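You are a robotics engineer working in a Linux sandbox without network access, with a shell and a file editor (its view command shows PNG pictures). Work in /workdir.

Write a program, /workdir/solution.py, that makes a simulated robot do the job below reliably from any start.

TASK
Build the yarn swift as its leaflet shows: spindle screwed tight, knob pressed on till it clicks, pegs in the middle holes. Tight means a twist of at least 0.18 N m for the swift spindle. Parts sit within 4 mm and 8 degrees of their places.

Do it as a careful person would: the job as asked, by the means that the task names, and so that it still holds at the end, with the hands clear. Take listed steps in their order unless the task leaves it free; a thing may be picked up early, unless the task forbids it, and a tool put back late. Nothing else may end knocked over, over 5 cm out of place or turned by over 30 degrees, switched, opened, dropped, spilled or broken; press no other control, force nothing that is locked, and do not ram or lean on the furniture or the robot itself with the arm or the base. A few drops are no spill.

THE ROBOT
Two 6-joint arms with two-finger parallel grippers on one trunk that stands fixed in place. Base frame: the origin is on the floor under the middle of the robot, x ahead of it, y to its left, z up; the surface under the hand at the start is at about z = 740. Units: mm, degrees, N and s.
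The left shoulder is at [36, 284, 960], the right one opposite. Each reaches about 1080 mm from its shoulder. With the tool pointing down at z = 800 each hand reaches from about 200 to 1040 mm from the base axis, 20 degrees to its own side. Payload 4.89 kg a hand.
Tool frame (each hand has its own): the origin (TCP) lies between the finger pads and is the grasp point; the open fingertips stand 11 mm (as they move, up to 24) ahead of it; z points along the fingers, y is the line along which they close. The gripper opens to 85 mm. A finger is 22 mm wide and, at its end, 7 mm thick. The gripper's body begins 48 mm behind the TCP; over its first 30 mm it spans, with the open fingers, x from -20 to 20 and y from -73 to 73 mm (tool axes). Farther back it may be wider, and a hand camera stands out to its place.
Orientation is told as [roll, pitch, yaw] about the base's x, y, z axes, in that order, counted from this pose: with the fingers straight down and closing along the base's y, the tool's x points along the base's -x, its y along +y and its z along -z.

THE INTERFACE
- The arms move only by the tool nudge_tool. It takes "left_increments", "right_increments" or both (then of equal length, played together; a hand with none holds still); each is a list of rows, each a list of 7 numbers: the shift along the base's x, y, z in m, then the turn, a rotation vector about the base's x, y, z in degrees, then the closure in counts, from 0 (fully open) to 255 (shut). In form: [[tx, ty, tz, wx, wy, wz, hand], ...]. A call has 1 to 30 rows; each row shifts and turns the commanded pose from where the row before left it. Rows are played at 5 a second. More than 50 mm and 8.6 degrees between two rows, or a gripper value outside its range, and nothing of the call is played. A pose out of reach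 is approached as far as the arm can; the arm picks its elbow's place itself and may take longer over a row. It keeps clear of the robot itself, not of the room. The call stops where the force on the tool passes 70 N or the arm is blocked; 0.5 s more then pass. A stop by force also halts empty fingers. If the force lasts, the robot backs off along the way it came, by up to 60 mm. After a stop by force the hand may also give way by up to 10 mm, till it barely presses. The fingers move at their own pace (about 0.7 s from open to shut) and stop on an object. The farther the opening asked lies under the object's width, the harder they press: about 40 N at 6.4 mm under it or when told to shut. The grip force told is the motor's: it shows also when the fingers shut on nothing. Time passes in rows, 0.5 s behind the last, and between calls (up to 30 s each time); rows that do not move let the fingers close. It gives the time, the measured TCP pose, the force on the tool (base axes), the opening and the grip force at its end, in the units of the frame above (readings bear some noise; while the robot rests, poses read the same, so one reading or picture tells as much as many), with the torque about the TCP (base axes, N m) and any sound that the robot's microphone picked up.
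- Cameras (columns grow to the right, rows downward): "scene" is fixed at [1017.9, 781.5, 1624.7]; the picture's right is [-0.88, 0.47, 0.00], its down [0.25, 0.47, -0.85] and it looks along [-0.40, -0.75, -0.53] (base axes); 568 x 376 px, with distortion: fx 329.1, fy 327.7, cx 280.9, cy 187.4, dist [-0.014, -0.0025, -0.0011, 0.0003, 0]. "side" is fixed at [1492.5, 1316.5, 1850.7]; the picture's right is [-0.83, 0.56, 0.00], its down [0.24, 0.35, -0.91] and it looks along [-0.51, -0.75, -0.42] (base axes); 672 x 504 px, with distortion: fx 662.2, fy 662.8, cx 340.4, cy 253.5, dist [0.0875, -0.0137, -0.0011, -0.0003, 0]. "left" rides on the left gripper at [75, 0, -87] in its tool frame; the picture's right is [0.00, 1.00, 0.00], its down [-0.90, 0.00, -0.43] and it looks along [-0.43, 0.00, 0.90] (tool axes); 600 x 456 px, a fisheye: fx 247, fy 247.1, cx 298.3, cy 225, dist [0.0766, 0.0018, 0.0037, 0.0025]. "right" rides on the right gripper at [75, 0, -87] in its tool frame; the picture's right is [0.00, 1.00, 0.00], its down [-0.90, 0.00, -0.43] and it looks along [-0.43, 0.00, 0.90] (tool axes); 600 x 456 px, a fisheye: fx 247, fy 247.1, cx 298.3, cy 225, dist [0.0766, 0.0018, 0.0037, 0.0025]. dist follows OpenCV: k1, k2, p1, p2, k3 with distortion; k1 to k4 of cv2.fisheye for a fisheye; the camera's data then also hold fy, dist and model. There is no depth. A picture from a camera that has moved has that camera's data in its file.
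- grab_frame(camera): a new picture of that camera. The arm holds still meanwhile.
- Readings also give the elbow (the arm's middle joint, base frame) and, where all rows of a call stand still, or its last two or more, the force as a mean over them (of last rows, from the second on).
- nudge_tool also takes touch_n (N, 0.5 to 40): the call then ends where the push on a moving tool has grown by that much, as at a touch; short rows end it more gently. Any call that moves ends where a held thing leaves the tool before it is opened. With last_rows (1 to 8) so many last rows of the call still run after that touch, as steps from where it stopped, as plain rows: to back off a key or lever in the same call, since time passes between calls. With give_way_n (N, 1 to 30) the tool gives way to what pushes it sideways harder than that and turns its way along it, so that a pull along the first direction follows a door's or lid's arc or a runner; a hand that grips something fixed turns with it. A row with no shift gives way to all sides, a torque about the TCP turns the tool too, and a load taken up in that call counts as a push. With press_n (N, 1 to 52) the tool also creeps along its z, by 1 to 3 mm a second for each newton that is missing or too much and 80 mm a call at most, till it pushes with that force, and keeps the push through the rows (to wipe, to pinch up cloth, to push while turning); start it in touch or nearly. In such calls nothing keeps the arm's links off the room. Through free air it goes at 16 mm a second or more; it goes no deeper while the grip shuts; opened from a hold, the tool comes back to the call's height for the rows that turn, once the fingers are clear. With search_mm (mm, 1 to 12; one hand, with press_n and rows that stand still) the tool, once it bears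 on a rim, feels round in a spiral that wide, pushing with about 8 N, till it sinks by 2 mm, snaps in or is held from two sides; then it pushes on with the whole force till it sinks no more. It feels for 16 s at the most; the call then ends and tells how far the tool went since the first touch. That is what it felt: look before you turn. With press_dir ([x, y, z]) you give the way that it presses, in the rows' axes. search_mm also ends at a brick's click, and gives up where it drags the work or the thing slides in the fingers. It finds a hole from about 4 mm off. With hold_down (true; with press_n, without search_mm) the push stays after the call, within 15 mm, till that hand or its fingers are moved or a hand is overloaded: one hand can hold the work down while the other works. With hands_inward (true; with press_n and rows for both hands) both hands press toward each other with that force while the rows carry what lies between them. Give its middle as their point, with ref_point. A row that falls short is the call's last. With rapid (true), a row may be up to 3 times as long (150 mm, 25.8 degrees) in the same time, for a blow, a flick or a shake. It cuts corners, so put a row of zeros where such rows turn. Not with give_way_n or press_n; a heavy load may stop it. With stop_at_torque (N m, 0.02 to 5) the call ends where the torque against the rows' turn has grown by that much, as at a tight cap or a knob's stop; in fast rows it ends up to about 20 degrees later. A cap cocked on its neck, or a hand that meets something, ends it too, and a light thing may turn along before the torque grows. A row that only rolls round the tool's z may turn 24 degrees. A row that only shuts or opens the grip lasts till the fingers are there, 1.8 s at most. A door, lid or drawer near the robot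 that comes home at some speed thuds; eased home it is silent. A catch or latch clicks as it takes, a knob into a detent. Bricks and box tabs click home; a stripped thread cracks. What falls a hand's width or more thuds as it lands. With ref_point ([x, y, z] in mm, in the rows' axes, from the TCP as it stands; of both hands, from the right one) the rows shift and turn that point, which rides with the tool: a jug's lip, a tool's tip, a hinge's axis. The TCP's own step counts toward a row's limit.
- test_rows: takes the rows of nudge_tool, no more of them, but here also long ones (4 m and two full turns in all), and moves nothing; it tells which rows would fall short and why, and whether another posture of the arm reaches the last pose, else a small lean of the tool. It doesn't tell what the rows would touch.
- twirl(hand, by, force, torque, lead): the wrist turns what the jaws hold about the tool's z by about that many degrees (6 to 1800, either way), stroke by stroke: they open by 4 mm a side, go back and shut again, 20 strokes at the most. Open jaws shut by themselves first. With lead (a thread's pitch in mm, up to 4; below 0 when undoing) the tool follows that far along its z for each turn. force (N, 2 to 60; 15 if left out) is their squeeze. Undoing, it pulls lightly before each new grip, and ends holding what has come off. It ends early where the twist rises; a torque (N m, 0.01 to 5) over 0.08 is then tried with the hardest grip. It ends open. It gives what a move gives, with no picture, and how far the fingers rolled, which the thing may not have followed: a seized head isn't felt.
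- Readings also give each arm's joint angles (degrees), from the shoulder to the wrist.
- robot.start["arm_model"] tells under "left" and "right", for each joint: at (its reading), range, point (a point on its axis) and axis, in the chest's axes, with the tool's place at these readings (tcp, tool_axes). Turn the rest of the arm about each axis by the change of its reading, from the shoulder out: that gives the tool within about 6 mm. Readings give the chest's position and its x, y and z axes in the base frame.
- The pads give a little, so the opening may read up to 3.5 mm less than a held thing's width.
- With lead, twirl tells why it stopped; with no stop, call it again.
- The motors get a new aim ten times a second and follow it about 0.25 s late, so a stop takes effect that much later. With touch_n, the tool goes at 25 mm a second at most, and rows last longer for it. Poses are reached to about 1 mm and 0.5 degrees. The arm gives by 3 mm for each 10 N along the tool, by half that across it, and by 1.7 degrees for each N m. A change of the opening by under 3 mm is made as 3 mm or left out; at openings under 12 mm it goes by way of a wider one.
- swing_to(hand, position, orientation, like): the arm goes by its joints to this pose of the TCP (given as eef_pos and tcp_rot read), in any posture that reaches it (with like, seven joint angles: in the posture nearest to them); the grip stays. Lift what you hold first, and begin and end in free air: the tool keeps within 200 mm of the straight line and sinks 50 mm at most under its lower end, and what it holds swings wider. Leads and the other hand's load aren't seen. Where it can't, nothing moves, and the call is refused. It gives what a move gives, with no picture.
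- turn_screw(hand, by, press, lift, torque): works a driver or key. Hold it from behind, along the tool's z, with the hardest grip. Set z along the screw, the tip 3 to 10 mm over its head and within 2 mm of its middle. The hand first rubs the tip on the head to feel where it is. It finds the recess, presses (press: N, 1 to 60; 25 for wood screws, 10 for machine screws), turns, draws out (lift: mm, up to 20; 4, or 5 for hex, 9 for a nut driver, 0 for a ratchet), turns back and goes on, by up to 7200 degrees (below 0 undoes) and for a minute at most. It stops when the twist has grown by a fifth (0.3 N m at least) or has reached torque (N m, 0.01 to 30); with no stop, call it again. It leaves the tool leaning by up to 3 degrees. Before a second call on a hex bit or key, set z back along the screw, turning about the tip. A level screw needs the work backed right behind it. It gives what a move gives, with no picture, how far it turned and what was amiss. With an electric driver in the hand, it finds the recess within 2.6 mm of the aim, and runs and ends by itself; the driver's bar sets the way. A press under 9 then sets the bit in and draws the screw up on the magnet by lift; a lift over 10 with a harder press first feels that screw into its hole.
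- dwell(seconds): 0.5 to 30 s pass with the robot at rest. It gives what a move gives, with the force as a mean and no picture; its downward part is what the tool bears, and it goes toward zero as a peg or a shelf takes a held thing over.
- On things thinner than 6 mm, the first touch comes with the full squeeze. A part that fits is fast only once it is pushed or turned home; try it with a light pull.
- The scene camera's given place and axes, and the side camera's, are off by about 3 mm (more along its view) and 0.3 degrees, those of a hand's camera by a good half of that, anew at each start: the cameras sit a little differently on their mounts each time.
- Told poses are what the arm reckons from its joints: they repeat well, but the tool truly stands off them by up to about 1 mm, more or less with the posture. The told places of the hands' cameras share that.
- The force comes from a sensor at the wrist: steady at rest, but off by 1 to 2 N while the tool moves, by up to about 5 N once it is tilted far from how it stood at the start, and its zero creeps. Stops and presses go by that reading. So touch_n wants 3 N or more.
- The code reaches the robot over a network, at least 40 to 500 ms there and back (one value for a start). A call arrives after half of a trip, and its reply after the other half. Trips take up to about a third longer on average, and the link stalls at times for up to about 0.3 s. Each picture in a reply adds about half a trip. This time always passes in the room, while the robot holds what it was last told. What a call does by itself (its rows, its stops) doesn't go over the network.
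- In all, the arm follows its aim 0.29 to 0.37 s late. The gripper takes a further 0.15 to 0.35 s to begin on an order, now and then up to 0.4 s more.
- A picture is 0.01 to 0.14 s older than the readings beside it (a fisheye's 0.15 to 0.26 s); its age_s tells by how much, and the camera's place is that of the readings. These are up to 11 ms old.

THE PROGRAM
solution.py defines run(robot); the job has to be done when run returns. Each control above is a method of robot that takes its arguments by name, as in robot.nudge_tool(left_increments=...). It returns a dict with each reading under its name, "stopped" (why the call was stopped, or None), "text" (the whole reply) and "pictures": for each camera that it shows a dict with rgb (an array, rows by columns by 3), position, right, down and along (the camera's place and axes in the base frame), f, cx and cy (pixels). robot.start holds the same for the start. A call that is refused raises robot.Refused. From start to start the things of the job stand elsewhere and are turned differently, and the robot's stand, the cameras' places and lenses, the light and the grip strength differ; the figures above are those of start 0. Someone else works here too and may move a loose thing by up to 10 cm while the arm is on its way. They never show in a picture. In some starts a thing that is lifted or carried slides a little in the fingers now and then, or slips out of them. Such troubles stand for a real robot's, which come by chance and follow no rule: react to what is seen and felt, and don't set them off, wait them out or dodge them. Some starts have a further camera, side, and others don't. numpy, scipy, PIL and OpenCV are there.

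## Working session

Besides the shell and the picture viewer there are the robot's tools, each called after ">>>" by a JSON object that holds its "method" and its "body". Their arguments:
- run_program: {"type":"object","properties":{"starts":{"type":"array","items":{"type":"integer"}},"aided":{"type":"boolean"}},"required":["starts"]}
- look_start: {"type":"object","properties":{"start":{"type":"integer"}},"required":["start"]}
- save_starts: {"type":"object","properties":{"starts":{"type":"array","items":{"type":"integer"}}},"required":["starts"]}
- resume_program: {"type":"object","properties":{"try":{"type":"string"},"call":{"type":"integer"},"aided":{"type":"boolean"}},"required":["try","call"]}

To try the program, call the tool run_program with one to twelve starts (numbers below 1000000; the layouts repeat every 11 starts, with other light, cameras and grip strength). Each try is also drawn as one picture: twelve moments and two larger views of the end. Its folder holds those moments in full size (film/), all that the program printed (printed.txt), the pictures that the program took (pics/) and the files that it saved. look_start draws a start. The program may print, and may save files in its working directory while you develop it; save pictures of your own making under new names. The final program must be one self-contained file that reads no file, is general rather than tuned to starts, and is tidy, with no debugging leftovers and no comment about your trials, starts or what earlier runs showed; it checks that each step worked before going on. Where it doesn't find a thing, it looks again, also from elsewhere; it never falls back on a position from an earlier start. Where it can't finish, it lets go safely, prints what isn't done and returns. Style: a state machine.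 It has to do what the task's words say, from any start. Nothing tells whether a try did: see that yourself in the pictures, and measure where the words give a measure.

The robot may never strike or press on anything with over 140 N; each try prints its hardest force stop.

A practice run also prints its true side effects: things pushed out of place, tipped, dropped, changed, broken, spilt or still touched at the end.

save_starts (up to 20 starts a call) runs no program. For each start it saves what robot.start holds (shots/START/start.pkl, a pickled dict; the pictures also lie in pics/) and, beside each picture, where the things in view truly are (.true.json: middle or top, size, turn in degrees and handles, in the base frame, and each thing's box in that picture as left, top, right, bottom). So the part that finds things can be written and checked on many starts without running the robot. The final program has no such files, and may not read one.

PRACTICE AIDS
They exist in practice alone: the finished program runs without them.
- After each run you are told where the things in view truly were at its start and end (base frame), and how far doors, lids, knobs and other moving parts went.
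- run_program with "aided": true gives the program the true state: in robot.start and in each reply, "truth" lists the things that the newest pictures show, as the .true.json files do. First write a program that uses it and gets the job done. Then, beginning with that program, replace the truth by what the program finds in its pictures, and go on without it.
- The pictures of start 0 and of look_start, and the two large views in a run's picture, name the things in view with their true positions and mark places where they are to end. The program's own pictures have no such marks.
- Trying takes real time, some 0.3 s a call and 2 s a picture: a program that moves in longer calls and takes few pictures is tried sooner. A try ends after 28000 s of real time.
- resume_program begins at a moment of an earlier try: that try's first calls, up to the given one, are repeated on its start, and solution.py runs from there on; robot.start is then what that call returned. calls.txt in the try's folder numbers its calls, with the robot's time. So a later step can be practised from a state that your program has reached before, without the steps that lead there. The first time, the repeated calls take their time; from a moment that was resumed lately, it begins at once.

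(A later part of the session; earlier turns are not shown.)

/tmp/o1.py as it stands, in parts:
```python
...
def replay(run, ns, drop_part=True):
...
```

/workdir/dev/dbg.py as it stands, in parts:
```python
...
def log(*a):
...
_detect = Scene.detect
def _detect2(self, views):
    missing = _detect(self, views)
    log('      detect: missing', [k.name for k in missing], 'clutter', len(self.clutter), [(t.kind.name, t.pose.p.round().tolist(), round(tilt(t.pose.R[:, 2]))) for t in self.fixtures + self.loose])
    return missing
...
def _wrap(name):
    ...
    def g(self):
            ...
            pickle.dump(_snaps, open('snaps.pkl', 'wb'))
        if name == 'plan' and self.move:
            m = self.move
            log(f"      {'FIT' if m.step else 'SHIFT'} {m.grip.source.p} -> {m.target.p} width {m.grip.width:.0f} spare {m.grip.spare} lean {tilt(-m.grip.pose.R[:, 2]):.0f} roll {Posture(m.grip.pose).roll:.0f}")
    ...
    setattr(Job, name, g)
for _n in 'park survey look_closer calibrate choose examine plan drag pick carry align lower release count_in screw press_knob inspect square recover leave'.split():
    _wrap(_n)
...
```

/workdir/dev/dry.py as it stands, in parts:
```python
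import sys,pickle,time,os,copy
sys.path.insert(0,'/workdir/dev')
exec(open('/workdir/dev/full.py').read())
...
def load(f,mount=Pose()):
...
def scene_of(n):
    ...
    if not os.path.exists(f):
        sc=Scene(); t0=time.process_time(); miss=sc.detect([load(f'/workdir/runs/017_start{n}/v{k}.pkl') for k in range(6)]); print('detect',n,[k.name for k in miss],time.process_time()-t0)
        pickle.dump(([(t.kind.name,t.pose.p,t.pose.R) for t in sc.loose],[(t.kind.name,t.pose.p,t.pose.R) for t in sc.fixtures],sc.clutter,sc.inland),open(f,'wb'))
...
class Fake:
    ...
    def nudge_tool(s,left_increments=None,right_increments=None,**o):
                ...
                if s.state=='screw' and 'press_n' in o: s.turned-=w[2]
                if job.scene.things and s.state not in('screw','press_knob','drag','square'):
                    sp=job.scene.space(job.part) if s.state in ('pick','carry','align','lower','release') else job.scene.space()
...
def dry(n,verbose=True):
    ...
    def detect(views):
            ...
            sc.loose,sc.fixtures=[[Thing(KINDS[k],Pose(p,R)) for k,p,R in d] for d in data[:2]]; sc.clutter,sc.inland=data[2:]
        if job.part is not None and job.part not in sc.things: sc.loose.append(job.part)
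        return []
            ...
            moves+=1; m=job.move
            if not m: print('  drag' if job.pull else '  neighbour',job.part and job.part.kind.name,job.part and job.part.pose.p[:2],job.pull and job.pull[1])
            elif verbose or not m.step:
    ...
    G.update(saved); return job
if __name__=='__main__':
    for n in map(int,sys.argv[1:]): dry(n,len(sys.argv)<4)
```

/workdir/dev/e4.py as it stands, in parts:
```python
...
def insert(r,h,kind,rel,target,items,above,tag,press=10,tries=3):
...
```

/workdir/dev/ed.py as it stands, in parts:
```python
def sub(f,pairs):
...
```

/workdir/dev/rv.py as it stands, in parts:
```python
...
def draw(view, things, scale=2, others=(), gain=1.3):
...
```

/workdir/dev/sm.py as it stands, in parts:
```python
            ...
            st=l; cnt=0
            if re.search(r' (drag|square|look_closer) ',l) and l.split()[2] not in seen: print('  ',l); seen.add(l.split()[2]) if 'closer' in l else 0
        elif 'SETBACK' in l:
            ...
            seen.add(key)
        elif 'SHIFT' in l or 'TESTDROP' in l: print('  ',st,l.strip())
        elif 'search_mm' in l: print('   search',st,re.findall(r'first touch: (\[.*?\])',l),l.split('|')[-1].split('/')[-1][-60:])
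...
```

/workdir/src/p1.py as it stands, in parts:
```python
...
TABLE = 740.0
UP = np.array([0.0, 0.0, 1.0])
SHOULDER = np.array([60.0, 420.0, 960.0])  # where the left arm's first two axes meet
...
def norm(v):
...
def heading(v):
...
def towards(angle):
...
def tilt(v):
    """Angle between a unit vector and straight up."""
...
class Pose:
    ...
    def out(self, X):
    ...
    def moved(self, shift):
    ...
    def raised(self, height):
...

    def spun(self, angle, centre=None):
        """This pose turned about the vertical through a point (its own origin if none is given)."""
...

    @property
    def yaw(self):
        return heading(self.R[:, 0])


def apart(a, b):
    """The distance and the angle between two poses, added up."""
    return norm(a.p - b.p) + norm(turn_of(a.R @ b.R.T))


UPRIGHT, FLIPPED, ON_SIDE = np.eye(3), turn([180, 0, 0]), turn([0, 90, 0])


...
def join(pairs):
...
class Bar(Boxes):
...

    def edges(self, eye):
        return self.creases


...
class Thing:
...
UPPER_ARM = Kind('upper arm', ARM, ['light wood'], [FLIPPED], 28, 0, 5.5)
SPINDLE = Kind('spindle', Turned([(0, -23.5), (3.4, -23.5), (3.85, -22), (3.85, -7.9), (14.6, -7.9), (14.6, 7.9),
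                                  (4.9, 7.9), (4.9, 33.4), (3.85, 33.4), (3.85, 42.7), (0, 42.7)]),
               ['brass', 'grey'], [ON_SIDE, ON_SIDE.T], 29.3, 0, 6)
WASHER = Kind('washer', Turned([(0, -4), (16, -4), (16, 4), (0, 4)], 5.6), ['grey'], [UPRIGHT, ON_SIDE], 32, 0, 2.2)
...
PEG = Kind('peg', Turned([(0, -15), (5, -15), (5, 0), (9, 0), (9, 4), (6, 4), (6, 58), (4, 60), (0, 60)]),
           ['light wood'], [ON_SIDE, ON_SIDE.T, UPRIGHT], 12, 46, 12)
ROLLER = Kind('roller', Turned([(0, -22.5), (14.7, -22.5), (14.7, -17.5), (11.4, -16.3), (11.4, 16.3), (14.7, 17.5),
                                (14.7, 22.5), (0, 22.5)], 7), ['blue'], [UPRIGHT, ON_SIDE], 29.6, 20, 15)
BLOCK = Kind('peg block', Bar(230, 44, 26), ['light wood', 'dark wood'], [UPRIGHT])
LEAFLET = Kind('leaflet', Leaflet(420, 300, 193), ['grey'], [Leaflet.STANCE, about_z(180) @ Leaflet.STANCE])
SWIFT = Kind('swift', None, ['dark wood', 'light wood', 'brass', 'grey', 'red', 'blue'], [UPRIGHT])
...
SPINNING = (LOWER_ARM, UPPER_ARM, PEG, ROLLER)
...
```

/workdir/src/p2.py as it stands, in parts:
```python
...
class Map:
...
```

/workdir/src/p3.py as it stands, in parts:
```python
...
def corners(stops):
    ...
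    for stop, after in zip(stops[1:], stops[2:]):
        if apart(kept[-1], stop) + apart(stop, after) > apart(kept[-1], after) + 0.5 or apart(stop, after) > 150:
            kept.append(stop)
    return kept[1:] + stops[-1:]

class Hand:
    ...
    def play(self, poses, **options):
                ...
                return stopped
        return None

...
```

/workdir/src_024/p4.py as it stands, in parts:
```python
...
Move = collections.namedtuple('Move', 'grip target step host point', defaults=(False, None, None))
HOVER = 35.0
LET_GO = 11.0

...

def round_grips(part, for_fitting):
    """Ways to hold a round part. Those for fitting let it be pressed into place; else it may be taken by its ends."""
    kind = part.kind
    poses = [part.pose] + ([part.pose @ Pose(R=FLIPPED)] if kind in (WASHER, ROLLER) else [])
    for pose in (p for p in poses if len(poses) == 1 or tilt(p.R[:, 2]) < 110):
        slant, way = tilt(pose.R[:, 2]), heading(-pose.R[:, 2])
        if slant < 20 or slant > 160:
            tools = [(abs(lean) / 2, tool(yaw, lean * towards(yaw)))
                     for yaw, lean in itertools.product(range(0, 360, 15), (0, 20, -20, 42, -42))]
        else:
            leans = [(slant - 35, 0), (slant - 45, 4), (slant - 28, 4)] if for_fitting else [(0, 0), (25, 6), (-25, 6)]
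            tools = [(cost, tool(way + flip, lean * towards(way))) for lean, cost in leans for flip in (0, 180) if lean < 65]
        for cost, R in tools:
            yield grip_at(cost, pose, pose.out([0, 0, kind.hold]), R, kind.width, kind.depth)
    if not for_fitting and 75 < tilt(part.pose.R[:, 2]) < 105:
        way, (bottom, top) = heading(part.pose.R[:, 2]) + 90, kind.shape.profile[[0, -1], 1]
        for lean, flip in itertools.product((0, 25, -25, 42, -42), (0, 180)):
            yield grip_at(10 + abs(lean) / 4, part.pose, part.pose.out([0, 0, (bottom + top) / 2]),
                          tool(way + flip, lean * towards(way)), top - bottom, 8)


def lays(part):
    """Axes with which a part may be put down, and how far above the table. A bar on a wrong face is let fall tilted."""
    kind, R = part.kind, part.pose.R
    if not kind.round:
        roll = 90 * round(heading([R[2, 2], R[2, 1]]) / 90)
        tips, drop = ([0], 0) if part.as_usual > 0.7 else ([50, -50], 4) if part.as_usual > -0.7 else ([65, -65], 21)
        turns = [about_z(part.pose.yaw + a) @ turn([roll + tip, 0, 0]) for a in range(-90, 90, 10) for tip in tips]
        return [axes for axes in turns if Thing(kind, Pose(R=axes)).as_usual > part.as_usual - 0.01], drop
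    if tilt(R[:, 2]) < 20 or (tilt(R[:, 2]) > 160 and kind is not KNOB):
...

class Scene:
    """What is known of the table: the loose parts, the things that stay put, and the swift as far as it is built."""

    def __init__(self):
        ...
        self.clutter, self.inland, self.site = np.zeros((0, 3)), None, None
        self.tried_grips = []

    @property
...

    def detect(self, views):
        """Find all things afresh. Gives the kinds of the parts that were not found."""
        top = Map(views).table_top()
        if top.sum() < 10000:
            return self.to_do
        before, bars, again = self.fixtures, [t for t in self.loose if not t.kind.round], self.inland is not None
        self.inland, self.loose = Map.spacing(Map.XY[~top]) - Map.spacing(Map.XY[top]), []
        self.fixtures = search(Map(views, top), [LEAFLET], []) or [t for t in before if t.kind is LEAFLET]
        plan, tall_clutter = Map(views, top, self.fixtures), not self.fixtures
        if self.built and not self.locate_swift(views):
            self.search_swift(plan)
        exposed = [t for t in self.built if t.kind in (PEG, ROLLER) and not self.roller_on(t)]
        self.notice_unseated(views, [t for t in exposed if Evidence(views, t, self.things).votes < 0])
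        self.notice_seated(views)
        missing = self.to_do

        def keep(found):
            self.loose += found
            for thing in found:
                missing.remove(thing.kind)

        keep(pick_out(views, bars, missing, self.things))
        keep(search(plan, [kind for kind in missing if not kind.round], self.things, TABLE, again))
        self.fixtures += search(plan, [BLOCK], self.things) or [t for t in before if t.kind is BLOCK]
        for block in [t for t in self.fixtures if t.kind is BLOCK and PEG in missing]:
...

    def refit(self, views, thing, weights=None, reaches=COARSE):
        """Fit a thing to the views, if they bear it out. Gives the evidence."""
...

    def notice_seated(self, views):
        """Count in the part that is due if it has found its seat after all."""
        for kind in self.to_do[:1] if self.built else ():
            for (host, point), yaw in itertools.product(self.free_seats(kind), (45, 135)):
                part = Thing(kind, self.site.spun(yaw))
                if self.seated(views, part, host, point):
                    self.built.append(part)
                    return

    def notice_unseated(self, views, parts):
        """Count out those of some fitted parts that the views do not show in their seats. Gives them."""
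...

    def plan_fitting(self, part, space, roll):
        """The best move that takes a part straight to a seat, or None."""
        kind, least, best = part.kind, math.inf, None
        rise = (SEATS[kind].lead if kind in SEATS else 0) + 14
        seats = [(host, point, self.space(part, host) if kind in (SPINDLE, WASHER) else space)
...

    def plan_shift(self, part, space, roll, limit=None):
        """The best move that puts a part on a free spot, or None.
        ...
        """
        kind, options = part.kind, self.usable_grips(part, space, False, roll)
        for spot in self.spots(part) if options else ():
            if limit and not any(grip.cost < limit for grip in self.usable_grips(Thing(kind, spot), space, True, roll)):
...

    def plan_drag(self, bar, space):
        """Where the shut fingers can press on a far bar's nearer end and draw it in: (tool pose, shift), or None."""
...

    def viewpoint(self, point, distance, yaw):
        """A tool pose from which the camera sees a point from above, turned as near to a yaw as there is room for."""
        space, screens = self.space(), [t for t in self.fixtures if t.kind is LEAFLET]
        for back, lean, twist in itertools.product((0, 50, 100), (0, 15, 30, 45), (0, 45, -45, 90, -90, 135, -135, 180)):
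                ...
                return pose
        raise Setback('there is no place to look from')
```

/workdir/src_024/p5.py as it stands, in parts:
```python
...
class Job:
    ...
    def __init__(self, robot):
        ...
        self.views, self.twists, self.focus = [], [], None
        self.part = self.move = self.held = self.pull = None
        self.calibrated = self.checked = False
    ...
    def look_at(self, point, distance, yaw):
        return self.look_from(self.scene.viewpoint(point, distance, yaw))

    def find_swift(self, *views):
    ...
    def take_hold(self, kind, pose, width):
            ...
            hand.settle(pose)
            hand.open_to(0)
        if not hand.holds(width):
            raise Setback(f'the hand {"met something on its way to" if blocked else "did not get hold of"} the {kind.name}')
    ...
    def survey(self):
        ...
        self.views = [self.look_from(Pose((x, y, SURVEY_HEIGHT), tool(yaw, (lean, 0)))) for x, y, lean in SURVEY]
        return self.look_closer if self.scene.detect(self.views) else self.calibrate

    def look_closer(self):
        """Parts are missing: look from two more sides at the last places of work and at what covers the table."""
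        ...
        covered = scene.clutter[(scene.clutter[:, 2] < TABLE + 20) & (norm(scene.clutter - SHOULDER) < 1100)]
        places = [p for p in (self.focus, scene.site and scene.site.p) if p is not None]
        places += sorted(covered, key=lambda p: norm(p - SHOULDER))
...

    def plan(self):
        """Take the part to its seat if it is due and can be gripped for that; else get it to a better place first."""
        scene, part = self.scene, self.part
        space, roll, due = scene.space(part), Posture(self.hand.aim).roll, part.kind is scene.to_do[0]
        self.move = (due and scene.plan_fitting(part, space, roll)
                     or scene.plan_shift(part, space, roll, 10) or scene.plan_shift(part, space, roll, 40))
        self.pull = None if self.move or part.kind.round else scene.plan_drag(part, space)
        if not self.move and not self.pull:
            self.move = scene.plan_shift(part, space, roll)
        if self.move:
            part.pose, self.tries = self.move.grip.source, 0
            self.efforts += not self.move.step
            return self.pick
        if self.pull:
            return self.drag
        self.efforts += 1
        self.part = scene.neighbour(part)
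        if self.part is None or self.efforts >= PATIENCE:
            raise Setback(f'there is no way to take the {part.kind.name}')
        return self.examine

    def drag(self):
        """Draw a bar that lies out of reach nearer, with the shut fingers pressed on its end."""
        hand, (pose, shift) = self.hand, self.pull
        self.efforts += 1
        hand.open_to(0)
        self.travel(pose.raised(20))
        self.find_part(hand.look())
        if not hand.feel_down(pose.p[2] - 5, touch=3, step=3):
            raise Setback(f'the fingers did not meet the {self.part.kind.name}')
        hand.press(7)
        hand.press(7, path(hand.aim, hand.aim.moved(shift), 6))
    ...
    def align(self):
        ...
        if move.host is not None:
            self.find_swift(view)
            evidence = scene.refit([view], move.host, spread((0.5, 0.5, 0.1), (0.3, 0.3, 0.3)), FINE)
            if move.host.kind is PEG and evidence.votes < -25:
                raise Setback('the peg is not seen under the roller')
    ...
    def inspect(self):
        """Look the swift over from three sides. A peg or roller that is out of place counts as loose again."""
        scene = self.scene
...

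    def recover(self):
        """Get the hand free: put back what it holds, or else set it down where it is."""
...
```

```bash
cd /workdir && cat > /tmp/e1.py <<'EOF'
import sys; sys.path.insert(0,'/workdir/dev')
from ed import sub
sub('src/p1.py',[
("""    def edges(self, eye):
        pieces = list(self.mouths)
""","""    def holds(self):
        \"\"\"Places along the axis where jaws would meet the part with their middle, and its width at each.\"\"\"
        def width(z, reach):
            return 2 * max(max(r0, r1) for z0, z1, r0, r1 in self.spans if z0 - reach < z < z1 + reach)

        places = np.arange(self.profile[0, 1] + 4, self.profile[-1, 1] - 3, 9)
        return [(z, width(z, 6)) for z in places if width(z, 6) == width(z, 13)]

    def edges(self, eye):
        pieces = list(self.mouths)
"""),
])
sub('src/p3.py',[
("""        if apart(kept[-1], stop) + apart(stop, after) > apart(kept[-1], after) + 0.5 or apart(stop, after) > 150:
""","""        if all(apart(stop, pose) > 3 for pose in kept[-1:] + path(kept[-1], after, 3, 3)):
"""),
])
sub('src/p4.py',[
("""HOVER = 35.0
""","""# The shut fingers press on a bar with the tool at `pose` and draw it along.
Drag = collections.namedtuple('Drag', 'pose shift')
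# The swift's arms are turned about its spindle.
Turning = collections.namedtuple('Turning', 'grip angle')
HOVER = 35.0
"""),
(("def round_grips(","def lays("),'''def round_grips(part, for_fitting):
    """Ways to hold a round part. Those for fitting let it be pressed into place."""
    kind = part.kind
    poses = [part.pose] + ([part.pose @ Pose(R=FLIPPED)] if kind in (WASHER, ROLLER) else [])
    for pose in (p for p in poses if len(poses) == 1 or tilt(p.R[:, 2]) < 110):
        slant, way = tilt(pose.R[:, 2]), heading(-pose.R[:, 2])
        if slant < 20 or slant > 160:
            tools = [(abs(lean) / 2, tool(yaw, lean * towards(yaw)))
                     for yaw, lean in itertools.product(range(0, 360, 15), (0, 20, -20, 42, -42))]
        else:
            leans = [(slant - 35, 0), (slant - 45, 4), (slant - 28, 4)] if for_fitting else [(0, 0), (25, 6), (-25, 6)]
            tools = [(cost, tool(way + flip, lean * towards(way))) for lean, cost in leans for flip in (0, 180) if lean < 65]
        for cost, R in tools:
            yield grip_at(cost, pose, pose.out([0, 0, kind.hold]), R, kind.width, kind.depth)
    if not for_fitting and 70 < tilt(part.pose.R[:, 2]) < 110:
        yield from makeshift_grips(part)


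def makeshift_grips(part):
    """Further ways to hold a round part that lies in a tight spot: anywhere along its length, or by its two ends."""
    pose, shape = part.pose, part.shape
    bottom, top = shape.profile[[0, -1], 1]
    holds = [(8 + abs(z) / 4, z, width, 0) for z, width in shape.holds()] + [(10, (bottom + top) / 2, top - bottom, 90)]
    for (cost, z, width, across), lean, flip in itertools.product(holds, (0, 25, -25, 42, -42), (0, 180)):
        way = heading(pose.R[:, 2]) + across
        yield grip_at(cost + abs(lean) / 4, pose, pose.out([0, 0, z]), tool(way + flip, lean * towards(way)), width, 8)


'''),
("""        self.tried_grips = []
""","""        self.tried_grips, self.felt_home = [], None
"""),
("""    @property
    def to_do(self):
        kinds = list(STEPS)
        for thing in self.built:
            kinds.remove(thing.kind)
        return kinds
""","""    @property
    def to_do(self):
        return steps_besides(self.built)

    @property
    def missing(self):
        return steps_besides(self.built + self.loose)

    @property
    def spinning(self):
        return [thing for thing in self.built if thing.kind in SPINNING]
"""),
("""class Scene:
""","""def steps_besides(parts):
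    kinds = list(STEPS)
    for part in parts:
        kinds.remove(part.kind)
    return kinds


class Scene:
"""),
(("    def detect(self, views):","    def refit("),'''    def detect(self, views):
        """Find all things afresh."""
        top = Map(views).table_top()
        if top.sum() < 10000:
            return
        before, bars, again = self.fixtures, [t for t in self.loose if not t.kind.round], self.inland is not None
        self.inland, self.loose = Map.spacing(Map.XY[~top]) - Map.spacing(Map.XY[top]), []
        leaflets = search(Map(views, top), [LEAFLET], []) or [t for t in before if t.kind is LEAFLET]
        self.fixtures, plan = list(leaflets), Map(views, top & (Map.spacing(*[t.skin for t in leaflets]) > 9), leaflets)
        if self.built and not self.locate_swift(views):
            self.search_swift(plan)
        exposed = [t for t in self.built if t.kind in (PEG, ROLLER) and not self.roller_on(t)]
        self.notice_unseated(views, [t for t in exposed if Evidence(views, t, self.things).votes < 0])
        self.notice_seated(views)
        self.loose += pick_out(views, bars, self.missing, self.things)
        self.loose += search(plan, [kind for kind in self.missing if not kind.round], self.things, TABLE, again)
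        self.fixtures += search(plan, [BLOCK], self.things) or [t for t in before if t.kind is BLOCK]
        pegs = [Thing(PEG, t.pose @ hole) for t in self.fixtures if t.kind is BLOCK for hole in BLOCK_HOLES]
        self.loose += pick_out(views, pegs, self.missing, self.things)
        for level in (0, 22, 40, 60):
            self.loose += search(plan, self.missing, self.things, TABLE + level, again and level > 0)
        self.clutter = Map(views, top, self.things).clutter(70 if leaflets else 280)

'''),
(("    def notice_seated(","    def notice_unseated("),'''    def notice_seated(self, views):
        """Find the part that is due if it is in its seat after all. A bar that merely fell there must be set anew."""
        for kind in self.to_do[:1] if self.built else ():
            for (host, point), yaw in itertools.product(self.free_seats(kind), (45, 135)):
                part = Thing(kind, self.site.spun(yaw))
                if self.seated(views, part, host, point):
                    (self.built if kind.round or kind is self.felt_home else self.loose).append(part)
                    return

'''),
("""    def plan_fitting(self, part, space, roll):
        \"\"\"The best move that takes a part straight to a seat, or None.\"\"\"
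        kind, least, best = part.kind, math.inf, None
""","""    def plan(self, part, roll):
        \"\"\"Take a part to its seat if it is due and can be gripped for that; else get it to a better place, or give None.\"\"\"
        due = part.kind is self.to_do[0]
        return (due and (self.plan_fitting(part, roll) or self.plan_uncovering(part, roll, self.plan_fitting))
                or self.plan_shift(part, roll, 10) or self.plan_shift(part, roll, 40) or self.plan_drag(part)
                or self.plan_shift(part, roll) or self.plan_uncovering(part, roll, self.plan_shift))

    def plan_fitting(self, part, roll):
        \"\"\"The best move that takes a part straight to a seat, or None.\"\"\"
        kind, space, least, best = part.kind, self.space(part), math.inf, None
"""),
("def plan_shift(self, part, space, roll, limit=None):","def plan_shift(self, part, roll, limit=None):"),
("""        kind, options = part.kind, self.usable_grips(part, space, False, roll)
""","""        kind, space = part.kind, self.space(part)
        options = self.usable_grips(part, space, False, roll)
"""),
(("    def plan_drag(","    def viewpoint("),'''    def plan_drag(self, bar):
        """A drag that draws a far bar in by its nearer end, or None."""
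        if bar.kind.round:
            return None
        ends = [bar.pose.out([side * (bar.shape.half[0] - 14), 0, 0]) for side in (-1, 1)]
        point = min(ends, key=lambda p: norm(p - SHOULDER)) + bar.shape.half[2] * UP
        space, way = self.space(bar), outward(point)
        free = Map.spacing(self.clutter, *[t.skin for t in self.without(bar)])
        pull = max([0] + [d for d in range(15, 76, 10) if free[Map.cells(point - np.arange(d + 1)[:, None] * way)].min() > 24])
        for lean, twist in itertools.product((20, 30, 40, 47), (0, 160, -160)) if pull else ():
            R = tool(heading(way) + twist, lean * way)
            tips = pads(0, fingertip(0)).corners @ R.T
            pose = Pose(point - tips[tips[:, 2] < tips[:, 2].min() + 3].mean(0), R)
            if all(space.access(pose.moved(-d * way), 0, 0, 20) > 0 for d in (0, pull / 2, pull)):
                return Drag(pose, -pull * way)
        return None

    def spin_arms(self, angle):
        for thing in self.spinning:
            thing.pose = thing.pose.spun(angle, self.site.p)

    def plan_turning(self, angle):
        """The best way to turn the arms by an angle, by a roller or else by an arm, or None."""
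        hub, arc = self.site.p, np.linspace(0, angle, 2 + int(abs(angle) / 6))[1:]
        beside, around = Space(self.fixtures + self.loose, self.clutter), self.space(*self.spinning)
        if any(beside.clearance(thing.shape, thing.pose.spun(a, hub)) < 2 for thing in self.spinning for a in arc):
            return None
        options = [(grip.cost + 20 * (thing.kind is not ROLLER), grip) for thing in self.spinning if thing.kind is not PEG
                   for grip in self.usable_grips(thing, self.space(thing), False, 0)[:4]]
        for _, grip in sorted(options, key=lambda option: option[0]):
            if all(around.access(grip.pose.spun(a, hub), grip.width, LET_GO, HOVER) > 0 for a in arc):
                return Turning(grip, angle)
        return None

    def plan_uncovering(self, part, roll, planner):
        """A turn of the arms after which a planner finds a move for a part that they keep the hand from, or None."""
        if self.fitted(UPPER_ARM) is None:
            return None
        near = norm((part.pose.p - self.site.p)[:2]) < 190
        for angle in [-self.skew] * int(abs(self.skew) > 8) + [22, -22, 45, -45] * int(near):
            self.spin_arms(angle)
            move = planner(part, roll)
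            self.spin_arms(-angle)
            turning = move and self.plan_turning(angle)
            if turning:
                return turning
        return None

'''),
("""        \"\"\"A tool pose from which the camera sees a point from above, turned as near to a yaw as there is room for.\"\"\"
""","""        \"\"\"A tool pose from which the camera sees a point from above, turned as near to a yaw as may be, or None.\"\"\"
"""),
("""        raise Setback('there is no place to look from')""","""        return None"""),
])
sub('src/p5.py',[
("self.part = self.move = self.held = self.pull = None","self.part = self.move = self.held = None"),
("""        return self.look_from(self.scene.viewpoint(point, distance, yaw))
""","""        pose = self.scene.viewpoint(point, distance, yaw)
        if pose is None:
            raise Setback('there is no place to look from')
        return self.look_from(pose)
"""),
("""        return self.look_closer if self.scene.detect(self.views) else self.calibrate
""","""        self.scene.detect(self.views)
        return self.look_closer if self.scene.missing else self.calibrate
"""),
(("        places = [p for p in (self.focus","        scene.detect(self.views)\n        return self.calibrate"),
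"""        places, visited = [p for p in (self.focus, scene.site and scene.site.p) if p is not None], []
        for place in places + sorted(covered, key=lambda p: norm(p - SHOULDER)):
            if len(visited) < 3 and all(norm(place - p) > 150 for p in visited) and scene.viewpoint(place, 280, 0):
                self.views += [self.look_at(place, 280, yaw) for yaw in (-90, 90)]
                visited.append(place)
"""),
(("    def plan(self):","        hand.open_to(0)\n        self.travel(pose.raised(20))"),'''    def plan(self):
        """Find a way to move the part. If there is none, the loose part next to it has to be moved first."""
        scene, part = self.scene, self.part
        self.move, self.tries = scene.plan(part, Posture(self.hand.aim).roll), 0
        if isinstance(self.move, Move):
            part.pose = self.move.grip.source
            self.efforts += not self.move.step
            return self.pick
        self.efforts += 1
        if self.move:
            return self.drag if isinstance(self.move, Drag) else self.turn_arms
        self.part = scene.neighbour(part)
        if self.part is None or self.efforts >= PATIENCE:
            raise Setback(f'there is no way to take the {part.kind.name}')
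        return self.examine

    def turn_arms(self):
        hand, scene, (grip, angle) = self.hand, self.scene, self.move
        hand.open_to(grip.width + grip.spare)
        self.travel(grip.pose.raised(HOVER))
        self.take_hold(SWIFT, grip.pose, grip.width)
        hand.play([grip.pose.spun(a, scene.site.p) for a in np.linspace(0, angle, 3 + int(abs(angle) / 1.5))])
        scene.spin_arms(angle)
        self.let_go(45)
        self.find_swift(hand.look())
        return self.choose

    def drag(self):
        """Draw a bar that lies out of reach nearer, with the shut fingers pressed on its end."""
        hand, (pose, shift) = self.hand, self.move
'''),
("""        self.find_swift(view)
        if not scene.seated([view], part, move.host, move.point):
""","""        scene.felt_home = part.kind
        self.find_swift(view)
        if not scene.seated([view], part, move.host, move.point):
"""),
(("        \"\"\"Look the swift over","    def recover(self):"),'''        """Look the swift over from three sides. Its arms are to stand midway between the feet, as in the leaflet."""
        scene = self.scene
        self.focus = scene.site.p + 70 * UP
        views = [self.look_at(self.focus, 280, yaw) for yaw in (-110, 0, 110)]
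        self.find_swift(*views)
        for part in scene.notice_unseated(views, [thing for thing in scene.built if thing.kind in (PEG, ROLLER)]):
            raise Setback(f'a {part.kind.name} is not seen in its place')
        self.move = abs(scene.skew) > 3 and scene.plan_turning(-scene.skew)
        if self.move:
            self.efforts += 1
            return self.turn_arms
        self.checked = abs(scene.skew) < 6
        return self.leave

'''),
])
sub('dev/dbg.py',[
("""    missing = _detect(self, views)
""","""    _detect(self, views); missing = self.missing
"""),
("        if name == 'plan' and self.move:\n","        if name in ('plan', 'inspect') and isinstance(self.move, Turning):\n            log(f'      TURNING {self.move.angle:.1f} width {self.move.grip.width} at {self.move.grip.pose.p}')\n        if name == 'plan' and isinstance(self.move, Move):\n"),
("inspect square recover","inspect turn_arms recover"),
])
sub('dev/sm.py',[("(drag|square|look_closer)","(drag|turn_arms|look_closer)"),("elif 'SHIFT' in l or","elif 'SHIFT' in l or 'TURNING' in l or")])
s=open('dev/dry.py').read()
s=s.replace("'square'","'turn_arms'").replace("gap={'screw':SPINDLE,'turn_arms':ROLLER}[s.state].width if s.state in('screw','turn_arms') else job.move.grip.width","gap=SPINDLE.width if s.state=='screw' else job.move.grip.width")
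s=s.replace("miss=sc.detect([load(f'/workdir/runs/017_start{n}/v{k}.pkl') for k in range(6)]);","sc.detect([load(f'/workdir/runs/017_start{n}/v{k}.pkl') for k in range(6)]); miss=sc.missing;")
s=s.replace("if not m: print('  drag' if job.pull else '  neighbour',job.part and job.part.kind.name,job.part and job.part.pose.p[:2],job.pull and job.pull[1])","if not isinstance(m,Move): print('  ',type(m).__name__,job.part and job.part.kind.name,job.part and job.part.pose.p[:2],m and m[1])")
s=s.replace("job.part not in sc.things: sc.loose.append(job.part)","job.part not in sc.things: sc.loose.append(job.part)")
open('dev/dry.py','w').write(s)
s=open('/tmp/o1.py').read().replace("miss=sc.detect(vs)","sc.detect(vs); miss=sc.missing"); s=s[:s.index("if __name__")]; open('dev/rp.py','w').write(s)
EOF
python3 /tmp/e1.py && python3 dev/build.py && export OMP_NUM_THREADS=1 && (python3 dev/dry.py 0 1 2 3 4 5 > /tmp/d1.txt 2>&1 & python3 dev/dry.py 6 7 8 10 12 31 > /tmp/d2.txt 2>&1; wait; cat /tmp/d1.txt /tmp/d2.txt)
```

```text
   Drag upper arm [1051.3  -76.6] [-70.2  26.3   0. ]
  shift upper arm  [1030.3  -50.2] -> [860. -48.] spare 16 lean 42 roll 116 117 reach 18 186 room 14.0 0.3s
The yarn swift is built.
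start 0 moves 17 time 848 pics 103 cpu 14
  shift spindle    [ 452.8 -141.2] -> [ 428. -144.] spare 16 lean 0 roll -60 -57 reach 243 245 room 14.0 0.5s
   Drag upper arm [1030.3   47.5] [-72.8  18.2   0. ]
  shift upper arm  [1013.9   60.7] -> [872.  48.] spare 16 lean 42 roll 94 81 reach 10 100 room 14.0 0.4s
The yarn swift is built.
start 1 moves 18 time 878 pics 108 cpu 17
  shift roller     [651.8 -63.7] -> [ 620. -108.] spare 16 lean 0 roll -1 3 reach 160 155 room 14.0 1.1s
  shift upper arm  [964.  -19.1] -> [908.   0.] spare 16 lean 42 roll 90 89 reach 11 70 room 14.0 0.3s
The yarn swift is built.
start 2 moves 17 time 829 pics 100 cpu 19
  shift upper arm  [991.5  27. ] -> [908.  48.] spare 16 lean 42 roll 92 77 reach 11 43 room 14.0 0.3s
The yarn swift is built.
start 3 moves 16 time 815 pics 95 cpu 16
  shift spindle    [410.2 -92. ] -> [416. -60.] spare 16 lean 25 roll -61 4 reach 388 436 room 12.9 1.6s
  shift upper arm  [978.4  -2.8] -> [848.  72.] spare 16 lean 42 roll 100 93 reach 15 158 room 14.0 0.4s
The yarn swift is built.
start 4 moves 16 time 808 pics 95 cpu 17
  shift spindle    [ 469.5 -166. ] -> [ 452. -180.] spare 16 lean 0 roll -74 -72 reach 212 208 room 14.0 0.4s
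The yarn swift is built.
start 5 moves 16 time 790 pics 95 cpu 16
  shift roller     [ 574.8 -160.6] -> [ 536. -240.] spare 16 lean 0 roll -7 0 reach 149 111 room 14.0 1.0s
   Drag upper arm [1054.4  -53.5] [-70.8  24.7   0. ]
  shift upper arm  [1034.6  -29.4] -> [812. -48.] spare 16 lean 42 roll 112 101 reach 12 183 room 14.0 0.2s
The yarn swift is built.
start 6 moves 18 time 869 pics 108 cpu 16
  shift roller     [681.7 -50.6] -> [ 548. -132.] spare 16 lean 0 roll -3 8 reach 145 188 room 14.0 1.1s
  shift roller     [608.1 -90.3] -> [ 548. -204.] spare 16 lean 0 roll 3 12 reach 176 132 room 13.8 1.1s
  shift spindle    [ 658.  -230.7] -> [ 680. -180.] spare 16 lean 0 roll -2 -95 reach 42 63 room 14.0 1.1s
   Drag upper arm [ 962.3 -131.9] [-68.   31.6   0. ]
The yarn swift is built.
start 7 moves 19 time 965 pics 113 cpu 22
  shift spindle    [ 368.6 -142.5] -> [ 356. -144.] spare 16 lean 0 roll -60 -28 reach 287 282 room 13.7 0.7s
   Drag upper arm [977.9  41.9] [-72.3  19.8   0. ]
The yarn swift is built.
start 8 moves 17 time 852 pics 103 cpu 17
   Drag upper arm [1005.4   72.2] [-73.   17.2   0. ]
The yarn swift is built.
start 10 moves 16 time 830 pics 98 cpu 15
  shift spindle    [ 446.1 -135.4] -> [ 428. -156.] spare 16 lean 0 roll -58 -55 reach 251 237 room 14.0 0.6s
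   Drag upper arm [1022.9   53.4] [-72.8  17.9   0. ]
  shift upper arm  [1006.6   66.3] -> [860.  48.] spare 16 lean 42 roll 97 85 reach 8 109 room 14.0 0.4s
The yarn swift is built.
start 12 moves 18 time 870 pics 108 cpu 18
  shift spindle    [ 561.3 -163.5] -> [ 560. -168.] spare 16 lean 0 roll -67 -126 reach 157 159 room 14.0 0.6s
   Drag upper arm [972.   14.2] [-71.8  21.7   0. ]
The yarn swift is built.
start 31 moves 17 time 847 pics 103 cpu 17
```

```bash
cd /workdir && export OMP_NUM_THREADS=1 && cat > /tmp/t1.py <<'EOF'
import sys
sys.argv=['x']
src=open('/workdir/dev/dry.py').read().split("if __name__")[0]
exec(src)
_r=Space.route
def r(self,start,goal,gap,load=None,floor=0.0):
    t0=time.process_time(); s=_r(self,start,goal,gap,load,floor)
    if load is not None:
        print('   ',load.kind.name,f'{time.process_time()-t0:.1f}s',' > '.join(str((p@load.pose).p.round().astype(int).tolist()) for p in [start]+s))
    return s
Space.route=r
dry(1,False)
EOF
python3 /tmp/t1.py
```

```text
    lower foot 0.0s [667, 107, 750] > [667, 107, 770] > [696, 84, 770] > [696, 84, 762]
    upper foot 0.1s [832, 80, 750] > [832, 80, 770] > [811, 85, 770] > [811, 85, 795] > [696, 84, 795] > [696, 84, 782]
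  shift spindle    [ 452.8 -141.2] -> [ 428. -144.] spare 16 lean 0 roll -60 -57 reach 243 245 room 14.0 0.6s
    spindle 0.0s [453, -141, 755] > [453, -141, 775] > [428, -144, 775] > [428, -144, 766]
    spindle 0.4s [428, -144, 754] > [428, -144, 799] > [442, -133, 799] > [442, -133, 849] > [526, -69, 849] > [526, -69, 859] > [693, 59, 859] > [696, 84, 859] > [696, 84, 796]
    washer 0.1s [756, 149, 744] > [756, 149, 789] > [744, 136, 789] > [744, 136, 814] > [732, 123, 814] > [732, 123, 834] > [696, 84, 834] > [696, 84, 827]
    lower arm 0.1s [949, 27, 748] > [949, 27, 768] > [930, 34, 768] > [901, 39, 767] > [901, 39, 792] > [770, 66, 791] > [770, 66, 816] > [755, 70, 817] > [755, 70, 837] > [696, 84, 838] > [696, 84, 831]
   Drag upper arm [1030.3   47.5] [-72.8  18.2   0. ]
  shift upper arm  [1013.9   60.7] -> [872.  48.] spare 16 lean 42 roll 94 81 reach 10 100 room 14.0 0.4s
    upper arm 0.0s [1014, 61, 748] > [1014, 61, 768] > [1004, 63, 768] > [872, 48, 768] > [872, 48, 760]
    upper arm 0.1s [872, 48, 748] > [872, 48, 768] > [852, 51, 768] > [852, 51, 838] > [696, 84, 838] > [696, 84, 823]
    knob 0.1s [525, 160, 750] > [525, 160, 770] > [540, 153, 770] > [540, 153, 795] > [587, 133, 795] > [587, 133, 820] > [603, 126, 820] > [603, 126, 840] > [696, 84, 840] > [696, 84, 833]
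    peg 0.1s [522, 53, 766] > [522, 53, 811] > [635, 95, 811] > [635, 95, 836] > [667, 108, 836] > [667, 108, 841] > [763, 144, 841] > [763, 144, 827]
    peg 0.1s [520, 98, 766] > [520, 98, 811] > [604, 69, 811] > [604, 69, 836] > [756, 17, 836] > [756, 17, 827]
    peg 0.1s [525, 8, 766] > [525, 8, 811] > [606, 112, 811] > [606, 112, 836] > [636, 151, 836] > [636, 151, 827]
    peg 0.1s [527, -37, 766] > [527, -37, 811] > [556, -20, 811] > [556, -20, 836] > [629, 24, 836] > [629, 24, 827]
    roller 0.1s [753, -60, 763] > [753, -60, 783] > [740, -51, 783] > [740, -51, 808] > [684, -13, 808] > [684, -13, 858] > [671, -4, 858] > [671, -4, 908] > [629, 24, 908] > [629, 24, 896]
    roller 0.1s [623, -55, 763] > [623, -55, 833] > [624, -38, 833] > [624, -38, 883] > [625, -20, 883] > [625, -20, 908] > [636, 151, 908] > [636, 151, 896]
    roller 0.2s [698, -85, 763] > [698, -85, 783] > [703, -69, 783] > [703, -69, 808] > [712, -36, 808] > [712, -36, 858] > [721, -3, 858] > [721, -3, 908] > [763, 144, 908] > [763, 144, 896]
    roller 0.2s [454, 97, 763] > [454, 97, 808] > [589, 62, 808] > [589, 62, 883] > [605, 57, 883] > [605, 57, 908] > [756, 17, 908] > [756, 17, 896]
The yarn swift is built.
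start 1 moves 18 time 879 pics 108 cpu 17
```

```bash
cd /workdir && export OMP_NUM_THREADS=1 && cat > /tmp/t2.py <<'EOF'
exec(open('/workdir/dev/rp.py').read())
for run,ns in [('024_start108',(104,131)),('024_start109',(387,402)),('024_start110',(376,391)),('024_start111',(412,427))]:
    sc,vs=replay(run,ns)
    due=[t for t in sc.loose if t.kind is sc.to_do[0]]
    for part in due[:1]:
        t0=time.process_time(); m=sc.plan(part,0)
        print('  PLAN',type(m).__name__, m and (m[0].pose.p,m[0].width,tilt(-m[0].pose.R[:,2]),m[1].p if isinstance(m,Move) else m[1],m[2:3]),f'{time.process_time()-t0:.1f}s')
EOF
python3 /tmp/t2.py
```

```text
024_start108 [104, 107, 110, 113, 116, 119, 122, 125, 128, 131] survey built 2 -> 2 missing [] 13s clutter 878
    lower arm [893.9 -29.3 748.5] tilt 0 usual 1.0 
    upper arm [975.3  15.5 748.6] tilt 180 usual 1.0 
    peg [443.6 -83.5 766.4] tilt 0 usual 0.0 
    peg [451.2   6.1 766.4] tilt 0 usual 0.0 
    peg [455.   51.  766.3] tilt 0 usual -0.0 
    peg [447.5 -38.6 766.3] tilt 0 usual 0.0 
    roller [367.9  -3.3 762.3] tilt 0 usual 1.0 
    roller [330.2  69.2 762.4] tilt 0 usual 1.0 
    roller [475.7 126.2 762.7] tilt 0 usual 1.0 
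    washer [ 622.3 -110.5  743.9] tilt 0 usual 1.0 
    roller [ 336.7 -210.2  762.2] tilt 0 usual 1.0 
    knob [551.  136.5 750.2] tilt 0 usual 1.0 
    spindle [ 501.7 -228.2  754.6] tilt 94 usual -1.0 
  PLAN NoneType None 0.3s
024_start109 [387, 390, 393, 396, 399, 402] survey built 6 -> 6 missing [] 14s clutter 542
    peg [477.4 170.2 766.8] tilt 0 usual 0.0 
    peg [485.3  81.9 766.8] tilt 0 usual 0.0 
    peg [489.1  37.1 766.8] tilt 0 usual 0.0 
    roller [581.6  49.3 762.9] tilt 0 usual 1.0 
    roller [367.6 112.2 762.8] tilt 0 usual 1.0 
    roller [ 556.5 -103.5  762.7] tilt 0 usual 1.0 
    roller [365.9 -79.2 762.7] tilt 0 usual 1.0 
    peg [481.2 126.6 777.4] tilt 0 usual -0.01 
    knob [702.9  26.1 811. ] tilt 0 usual 1.0 way
  PLAN Move (array([702.9,  26.1, 828.1]), 25.6, 0.0, array([714. ,   3.2, 813.3]), (True,)) 2.0s
024_start110 [376, 379, 382, 385, 388, 391] survey built 6 -> 6 missing [] 8s clutter 576
    peg [ 526.8 -109.5  766.4] tilt 0 usual -0.0 
    peg [526.1 -64.5 766.4] tilt 0 usual -0.0 
    peg [ 527.5 -154.6  766.4] tilt 0 usual -0.0 
    peg [525.5 -19.3 766.3] tilt 0 usual -0.0 
    roller [ 609.1 -209.4  762.5] tilt 0 usual 1.0 
    roller [ 598.8 -143.6  762.8] tilt 0 usual 1.0 
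    roller [ 414.8 -154.4  762.5] tilt 0 usual 1.0 
    roller [355.5 -18.4 762.6] tilt 0 usual 1.0 
    knob [665.8 -15.  772.1] tilt 0 usual 1.0 
  PLAN NoneType None 6.3s
024_start111 [412, 415, 418, 421, 424, 427] survey built 6 -> 6 missing [] 7s clutter 532
    peg [524.9 -32.1 766.2] tilt 0 usual -0.0 
    peg [522.6  13.  766.3] tilt 0 usual -0.0 
    peg [517.3 102.8 766.3] tilt 0 usual -0.0 
    peg [519.9  58.1 766.2] tilt 0 usual -0.0 
    roller [695.6 -78.9 762.5] tilt 0 usual 1.0 
    roller [751.1 -53.4 762.6] tilt 0 usual 1.0 
    roller [620.9 -48.7 762.5] tilt 0 usual 1.0 
    roller [451.7 103.1 762.6] tilt 0 usual 1.0 
    knob [641.  185.7 750. ] tilt 0 usual 1.0 
  PLAN Move (array([645.8, 190.5, 768.3]), 25.6, 20.00000000000001, array([686. ,  93.5, 813.3]), (True,)) 0.8s
```

```bash
cd /workdir && export OMP_NUM_THREADS=1 && cat > /tmp/t3.py <<'EOF'
exec(open('/workdir/dev/rp.py').read())
def topview(sc,name,extra=()):
    im=np.full((1000,1100,3),255,np.uint8)
    def px(X): return np.c_[(500-X[:,1])*1.0,(1200-X[:,0])*1.0].astype(int)
    for u in px(sc.clutter): cv2.circle(im,tuple(map(int,u)),2,(200,200,200),-1)
    for t in sc.things:
        X=t.skin
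        for u,z in zip(px(X),X[:,2]): cv2.circle(im,tuple(map(int,u)),1,(int(min(255,(z-740)*2)),0,255 if t in sc.built else 0),-1)
    cv2.imwrite(name,im)
sc,vs=replay('024_start108',(104,131)); topview(sc,'/tmp/a.png')
print([(t.kind.name,t.pose.p,t.pose.yaw) for t in sc.fixtures])
part=[t for t in sc.loose if t.kind is SPINDLE][0]; print(part.pose.R[:,2])
sp=sc.space(part)
for g in round_grips(part,False):
    f,b=(s(g.width+8,fingertip(g.width)) for s in (pads,gripper_body))
    print(round(g.width),g.pose.p,g.pose.R[:,2].round(2).tolist(),'spare',round(Posture(g.pose).spare),'f',round(sp.clearance(f,g.pose)),'b',round(sp.clearance(b,g.pose)),'room',round(sp.room(g.pose,g.width,8)))
pickle.dump(([(t.kind.name,t.pose.p,t.pose.R) for t in sc.loose],[(t.kind.name,t.pose.p,t.pose.R) for t in sc.fixtures],sc.clutter,sc.inland),open('/tmp/s108.pkl','wb'))
cv2.imwrite('/tmp/b.png',np.hstack([draw(vs[1],sc.things,1),cv2.resize(cv2.imread('/tmp/a.png'),(502,456),interpolation=cv2.INTER_AREA)]))
EOF
python3 /tmp/t3.py | tail -n +14
```

```text
    spindle [ 501.7 -228.2  754.6] tilt 94 usual -1.0 
[('leaflet', array([ 676.7, -256.8,  741.1]), 177.53019834685304), ('peg block', array([447.2, -44.2, 753.6]), 85.17999166316844)]
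[ 0.8 -0.6 -0.1]
29 [ 501.7 -228.2  772.4] [0.0, 0.0, -1.0] spare -100 f -4 b -7 room -1
29 [ 501.7 -228.2  772.4] [0.0, 0.0, -1.0] spare 142 f -4 b -7 room -10
29 [ 507.8 -232.6  770.7] [-0.34, 0.25, -0.91] spare -100 f -4 b -27 room -1
29 [ 507.8 -232.6  770.7] [-0.34, 0.25, -0.91] spare 26 f -4 b -19 room -22
29 [ 495.7 -223.8  770.7] [0.34, -0.25, -0.91] spare -100 f -4 b -2 room -1
29 [ 495.7 -223.8  770.7] [0.34, -0.25, -0.91] spare 239 f -4 b -2 room -5
29 [ 493.3 -222.1  771.1] [0.0, 0.0, -1.0] spare 152 f -1 b -7 room -10
29 [ 493.3 -222.1  771.1] [0.0, 0.0, -1.0] spare -100 f -1 b -7 room -1
29 [ 487.8 -218.2  769.6] [0.34, -0.25, -0.91] spare 248 f -2 b 0 room -3
29 [ 487.8 -218.2  769.6] [0.34, -0.25, -0.91] spare -100 f -2 b 0 room -1
29 [ 498.7 -226.   769.6] [-0.34, 0.25, -0.91] spare 37 f -3 b -14 room -17
29 [ 498.7 -226.   769.6] [-0.34, 0.25, -0.91] spare -100 f -3 b -23 room -1
29 [ 484.7 -215.9  767. ] [0.54, -0.39, -0.74] spare 286 f -3 b 5 room -4
29 [ 484.7 -215.9  767. ] [0.54, -0.39, -0.74] spare -100 f -3 b 5 room -1
29 [ 501.8 -228.3  767. ] [-0.54, 0.39, -0.74] spare -39 f -5 b -24 room -1
29 [ 501.8 -228.3  767. ] [-0.54, 0.39, -0.74] spare -100 f -5 b -24 room -1
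29 [ 500.5 -227.3  770.5] [0.0, 0.0, -1.0] spare 143 f -4 b -9 room -12
29 [ 500.5 -227.3  770.5] [0.0, 0.0, -1.0] spare -100 f -4 b -9 room -1
29 [ 495.1 -223.4  769. ] [0.34, -0.25, -0.91] spare 240 f -5 b -3 room -6
29 [ 495.1 -223.4  769. ] [0.34, -0.25, -0.91] spare -100 f -5 b -3 room -1
29 [ 506.  -231.3  769. ] [-0.34, 0.25, -0.91] spare 29 f -4 b -20 room -23
29 [ 506.  -231.3  769. ] [-0.34, 0.25, -0.91] spare -100 f -4 b -26 room -1
29 [ 492.  -221.1  767. ] [0.54, -0.39, -0.74] spare 277 f -4 b 0 room -5
29 [ 492.  -221.1  767. ] [0.54, -0.39, -0.74] spare -100 f -4 b 0 room -1
29 [ 509.1 -233.6  767. ] [-0.54, 0.39, -0.74] spare -48 f -6 b -27 room -1
29 [ 509.1 -233.6  767. ] [-0.54, 0.39, -0.74] spare -100 f -6 b -27 room -1
29 [ 507.8 -232.6  769.9] [0.0, 0.0, -1.0] spare 135 f -8 b -9 room -12
29 [ 507.8 -232.6  769.9] [0.0, 0.0, -1.0] spare -100 f -8 b -9 room -1
29 [ 502.4 -228.7  768.4] [0.34, -0.25, -0.91] spare 231 f -8 b -7 room -10
29 [ 502.4 -228.7  768.4] [0.34, -0.25, -0.91] spare -100 f -8 b -7 room -1
29 [ 513.2 -236.5  768.4] [-0.34, 0.25, -0.91] spare 20 f -8 b -21 room -24
29 [ 513.2 -236.5  768.4] [-0.34, 0.25, -0.91] spare -100 f -8 b -28 room -1
29 [ 499.2 -226.4  767. ] [0.54, -0.39, -0.74] spare 269 f -5 b -3 room -6
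29 [ 499.2 -226.4  767. ] [0.54, -0.39, -0.74] spare -100 f -5 b -3 room -1
29 [ 516.4 -238.8  767. ] [-0.54, 0.39, -0.74] spare -56 f -8 b -31 room -1
29 [ 516.4 -238.8  767. ] [-0.54, 0.39, -0.74] spare -100 f -8 b -31 room -1
10 [ 522.4 -243.1  769.4] [0.0, 0.0, -1.0] spare 118 f -8 b -13 room -16
10 [ 522.4 -243.1  769.4] [0.0, 0.0, -1.0] spare -100 f -8 b -13 room -1
10 [ 516.7 -239.1  768.8] [0.34, -0.25, -0.91] spare 214 f -8 b -7 room -10
10 [ 516.7 -239.1  768.8] [0.34, -0.25, -0.91] spare -100 f -8 b -7 room -1
10 [ 528.  -247.2  768.8] [-0.34, 0.25, -0.91] spare 2 f -8 b -23 room -1
10 [ 528.  -247.2  768.8] [-0.34, 0.25, -0.91] spare -100 f -8 b -28 room -1
10 [ 513.4 -236.7  767.5] [0.54, -0.39, -0.74] spare 253 f -8 b -6 room -9
10 [ 513.4 -236.7  767.5] [0.54, -0.39, -0.74] spare -100 f -8 b -4 room -1
10 [ 531.3 -249.6  767.5] [-0.54, 0.39, -0.74] spare -74 f -10 b -37 room -1
10 [ 531.3 -249.6  767.5] [-0.54, 0.39, -0.74] spare -100 f -10 b -37 room -1
10 [ 529.6 -248.4  768.8] [0.0, 0.0, -1.0] spare 109 f -10 b -15 room -18
10 [ 529.6 -248.4  768.8] [0.0, 0.0, -1.0] spare -100 f -10 b -15 room -1
10 [ 524.  -244.3  768.8] [0.34, -0.25, -0.91] spare 206 f -9 b -11 room -14
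10 [ 524.  -244.3  768.8] [0.34, -0.25, -0.91] spare -100 f -9 b -11 room -1
10 [ 535.3 -252.5  768.8] [-0.34, 0.25, -0.91] spare -6 f -10 b -24 room -1
10 [ 535.3 -252.5  768.8] [-0.34, 0.25, -0.91] spare -100 f -10 b -24 room -1
10 [ 520.7 -241.9  767.5] [0.54, -0.39, -0.74] spare 245 f -8 b -8 room -11
10 [ 520.7 -241.9  767.5] [0.54, -0.39, -0.74] spare -100 f -8 b -8 room -1
10 [ 538.6 -254.9  767.5] [-0.54, 0.39, -0.74] spare -83 f -10 b -39 room -1
10 [ 538.6 -254.9  767.5] [-0.54, 0.39, -0.74] spare -100 f -10 b -39 room -1
66 [ 509.5 -233.8  763.5] [0.0, 0.0, -1.0] spare 133 f -9 b -16 room -19
66 [ 509.5 -233.8  763.5] [0.0, 0.0, -1.0] spare 133 f -9 b -13 room -16
66 [ 507.1 -237.1  762.6] [0.25, 0.34, -0.91] spare 91 f -9 b -22 room -25
66 [ 507.1 -237.1  762.6] [0.25, 0.34, -0.91] spare 91 f -9 b -22 room -25
66 [ 511.9 -230.6  762.6] [-0.25, -0.34, -0.91] spare 164 f -8 b -6 room -9
66 [ 511.9 -230.6  762.6] [-0.25, -0.34, -0.91] spare 164 f -8 b -6 room -9
66 [ 505.8 -239.   762.3] [0.39, 0.54, -0.74] spare 58 f -9 b -42 room -45
66 [ 505.8 -239.   762.3] [0.39, 0.54, -0.74] spare 58 f -9 b -42 room -45
66 [ 513.3 -228.6  762.3] [-0.39, -0.54, -0.74] spare 175 f -8 b 0 room -9
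66 [ 513.3 -228.6  762.3] [-0.39, -0.54, -0.74] spare 175 f -8 b 0 room -9
```

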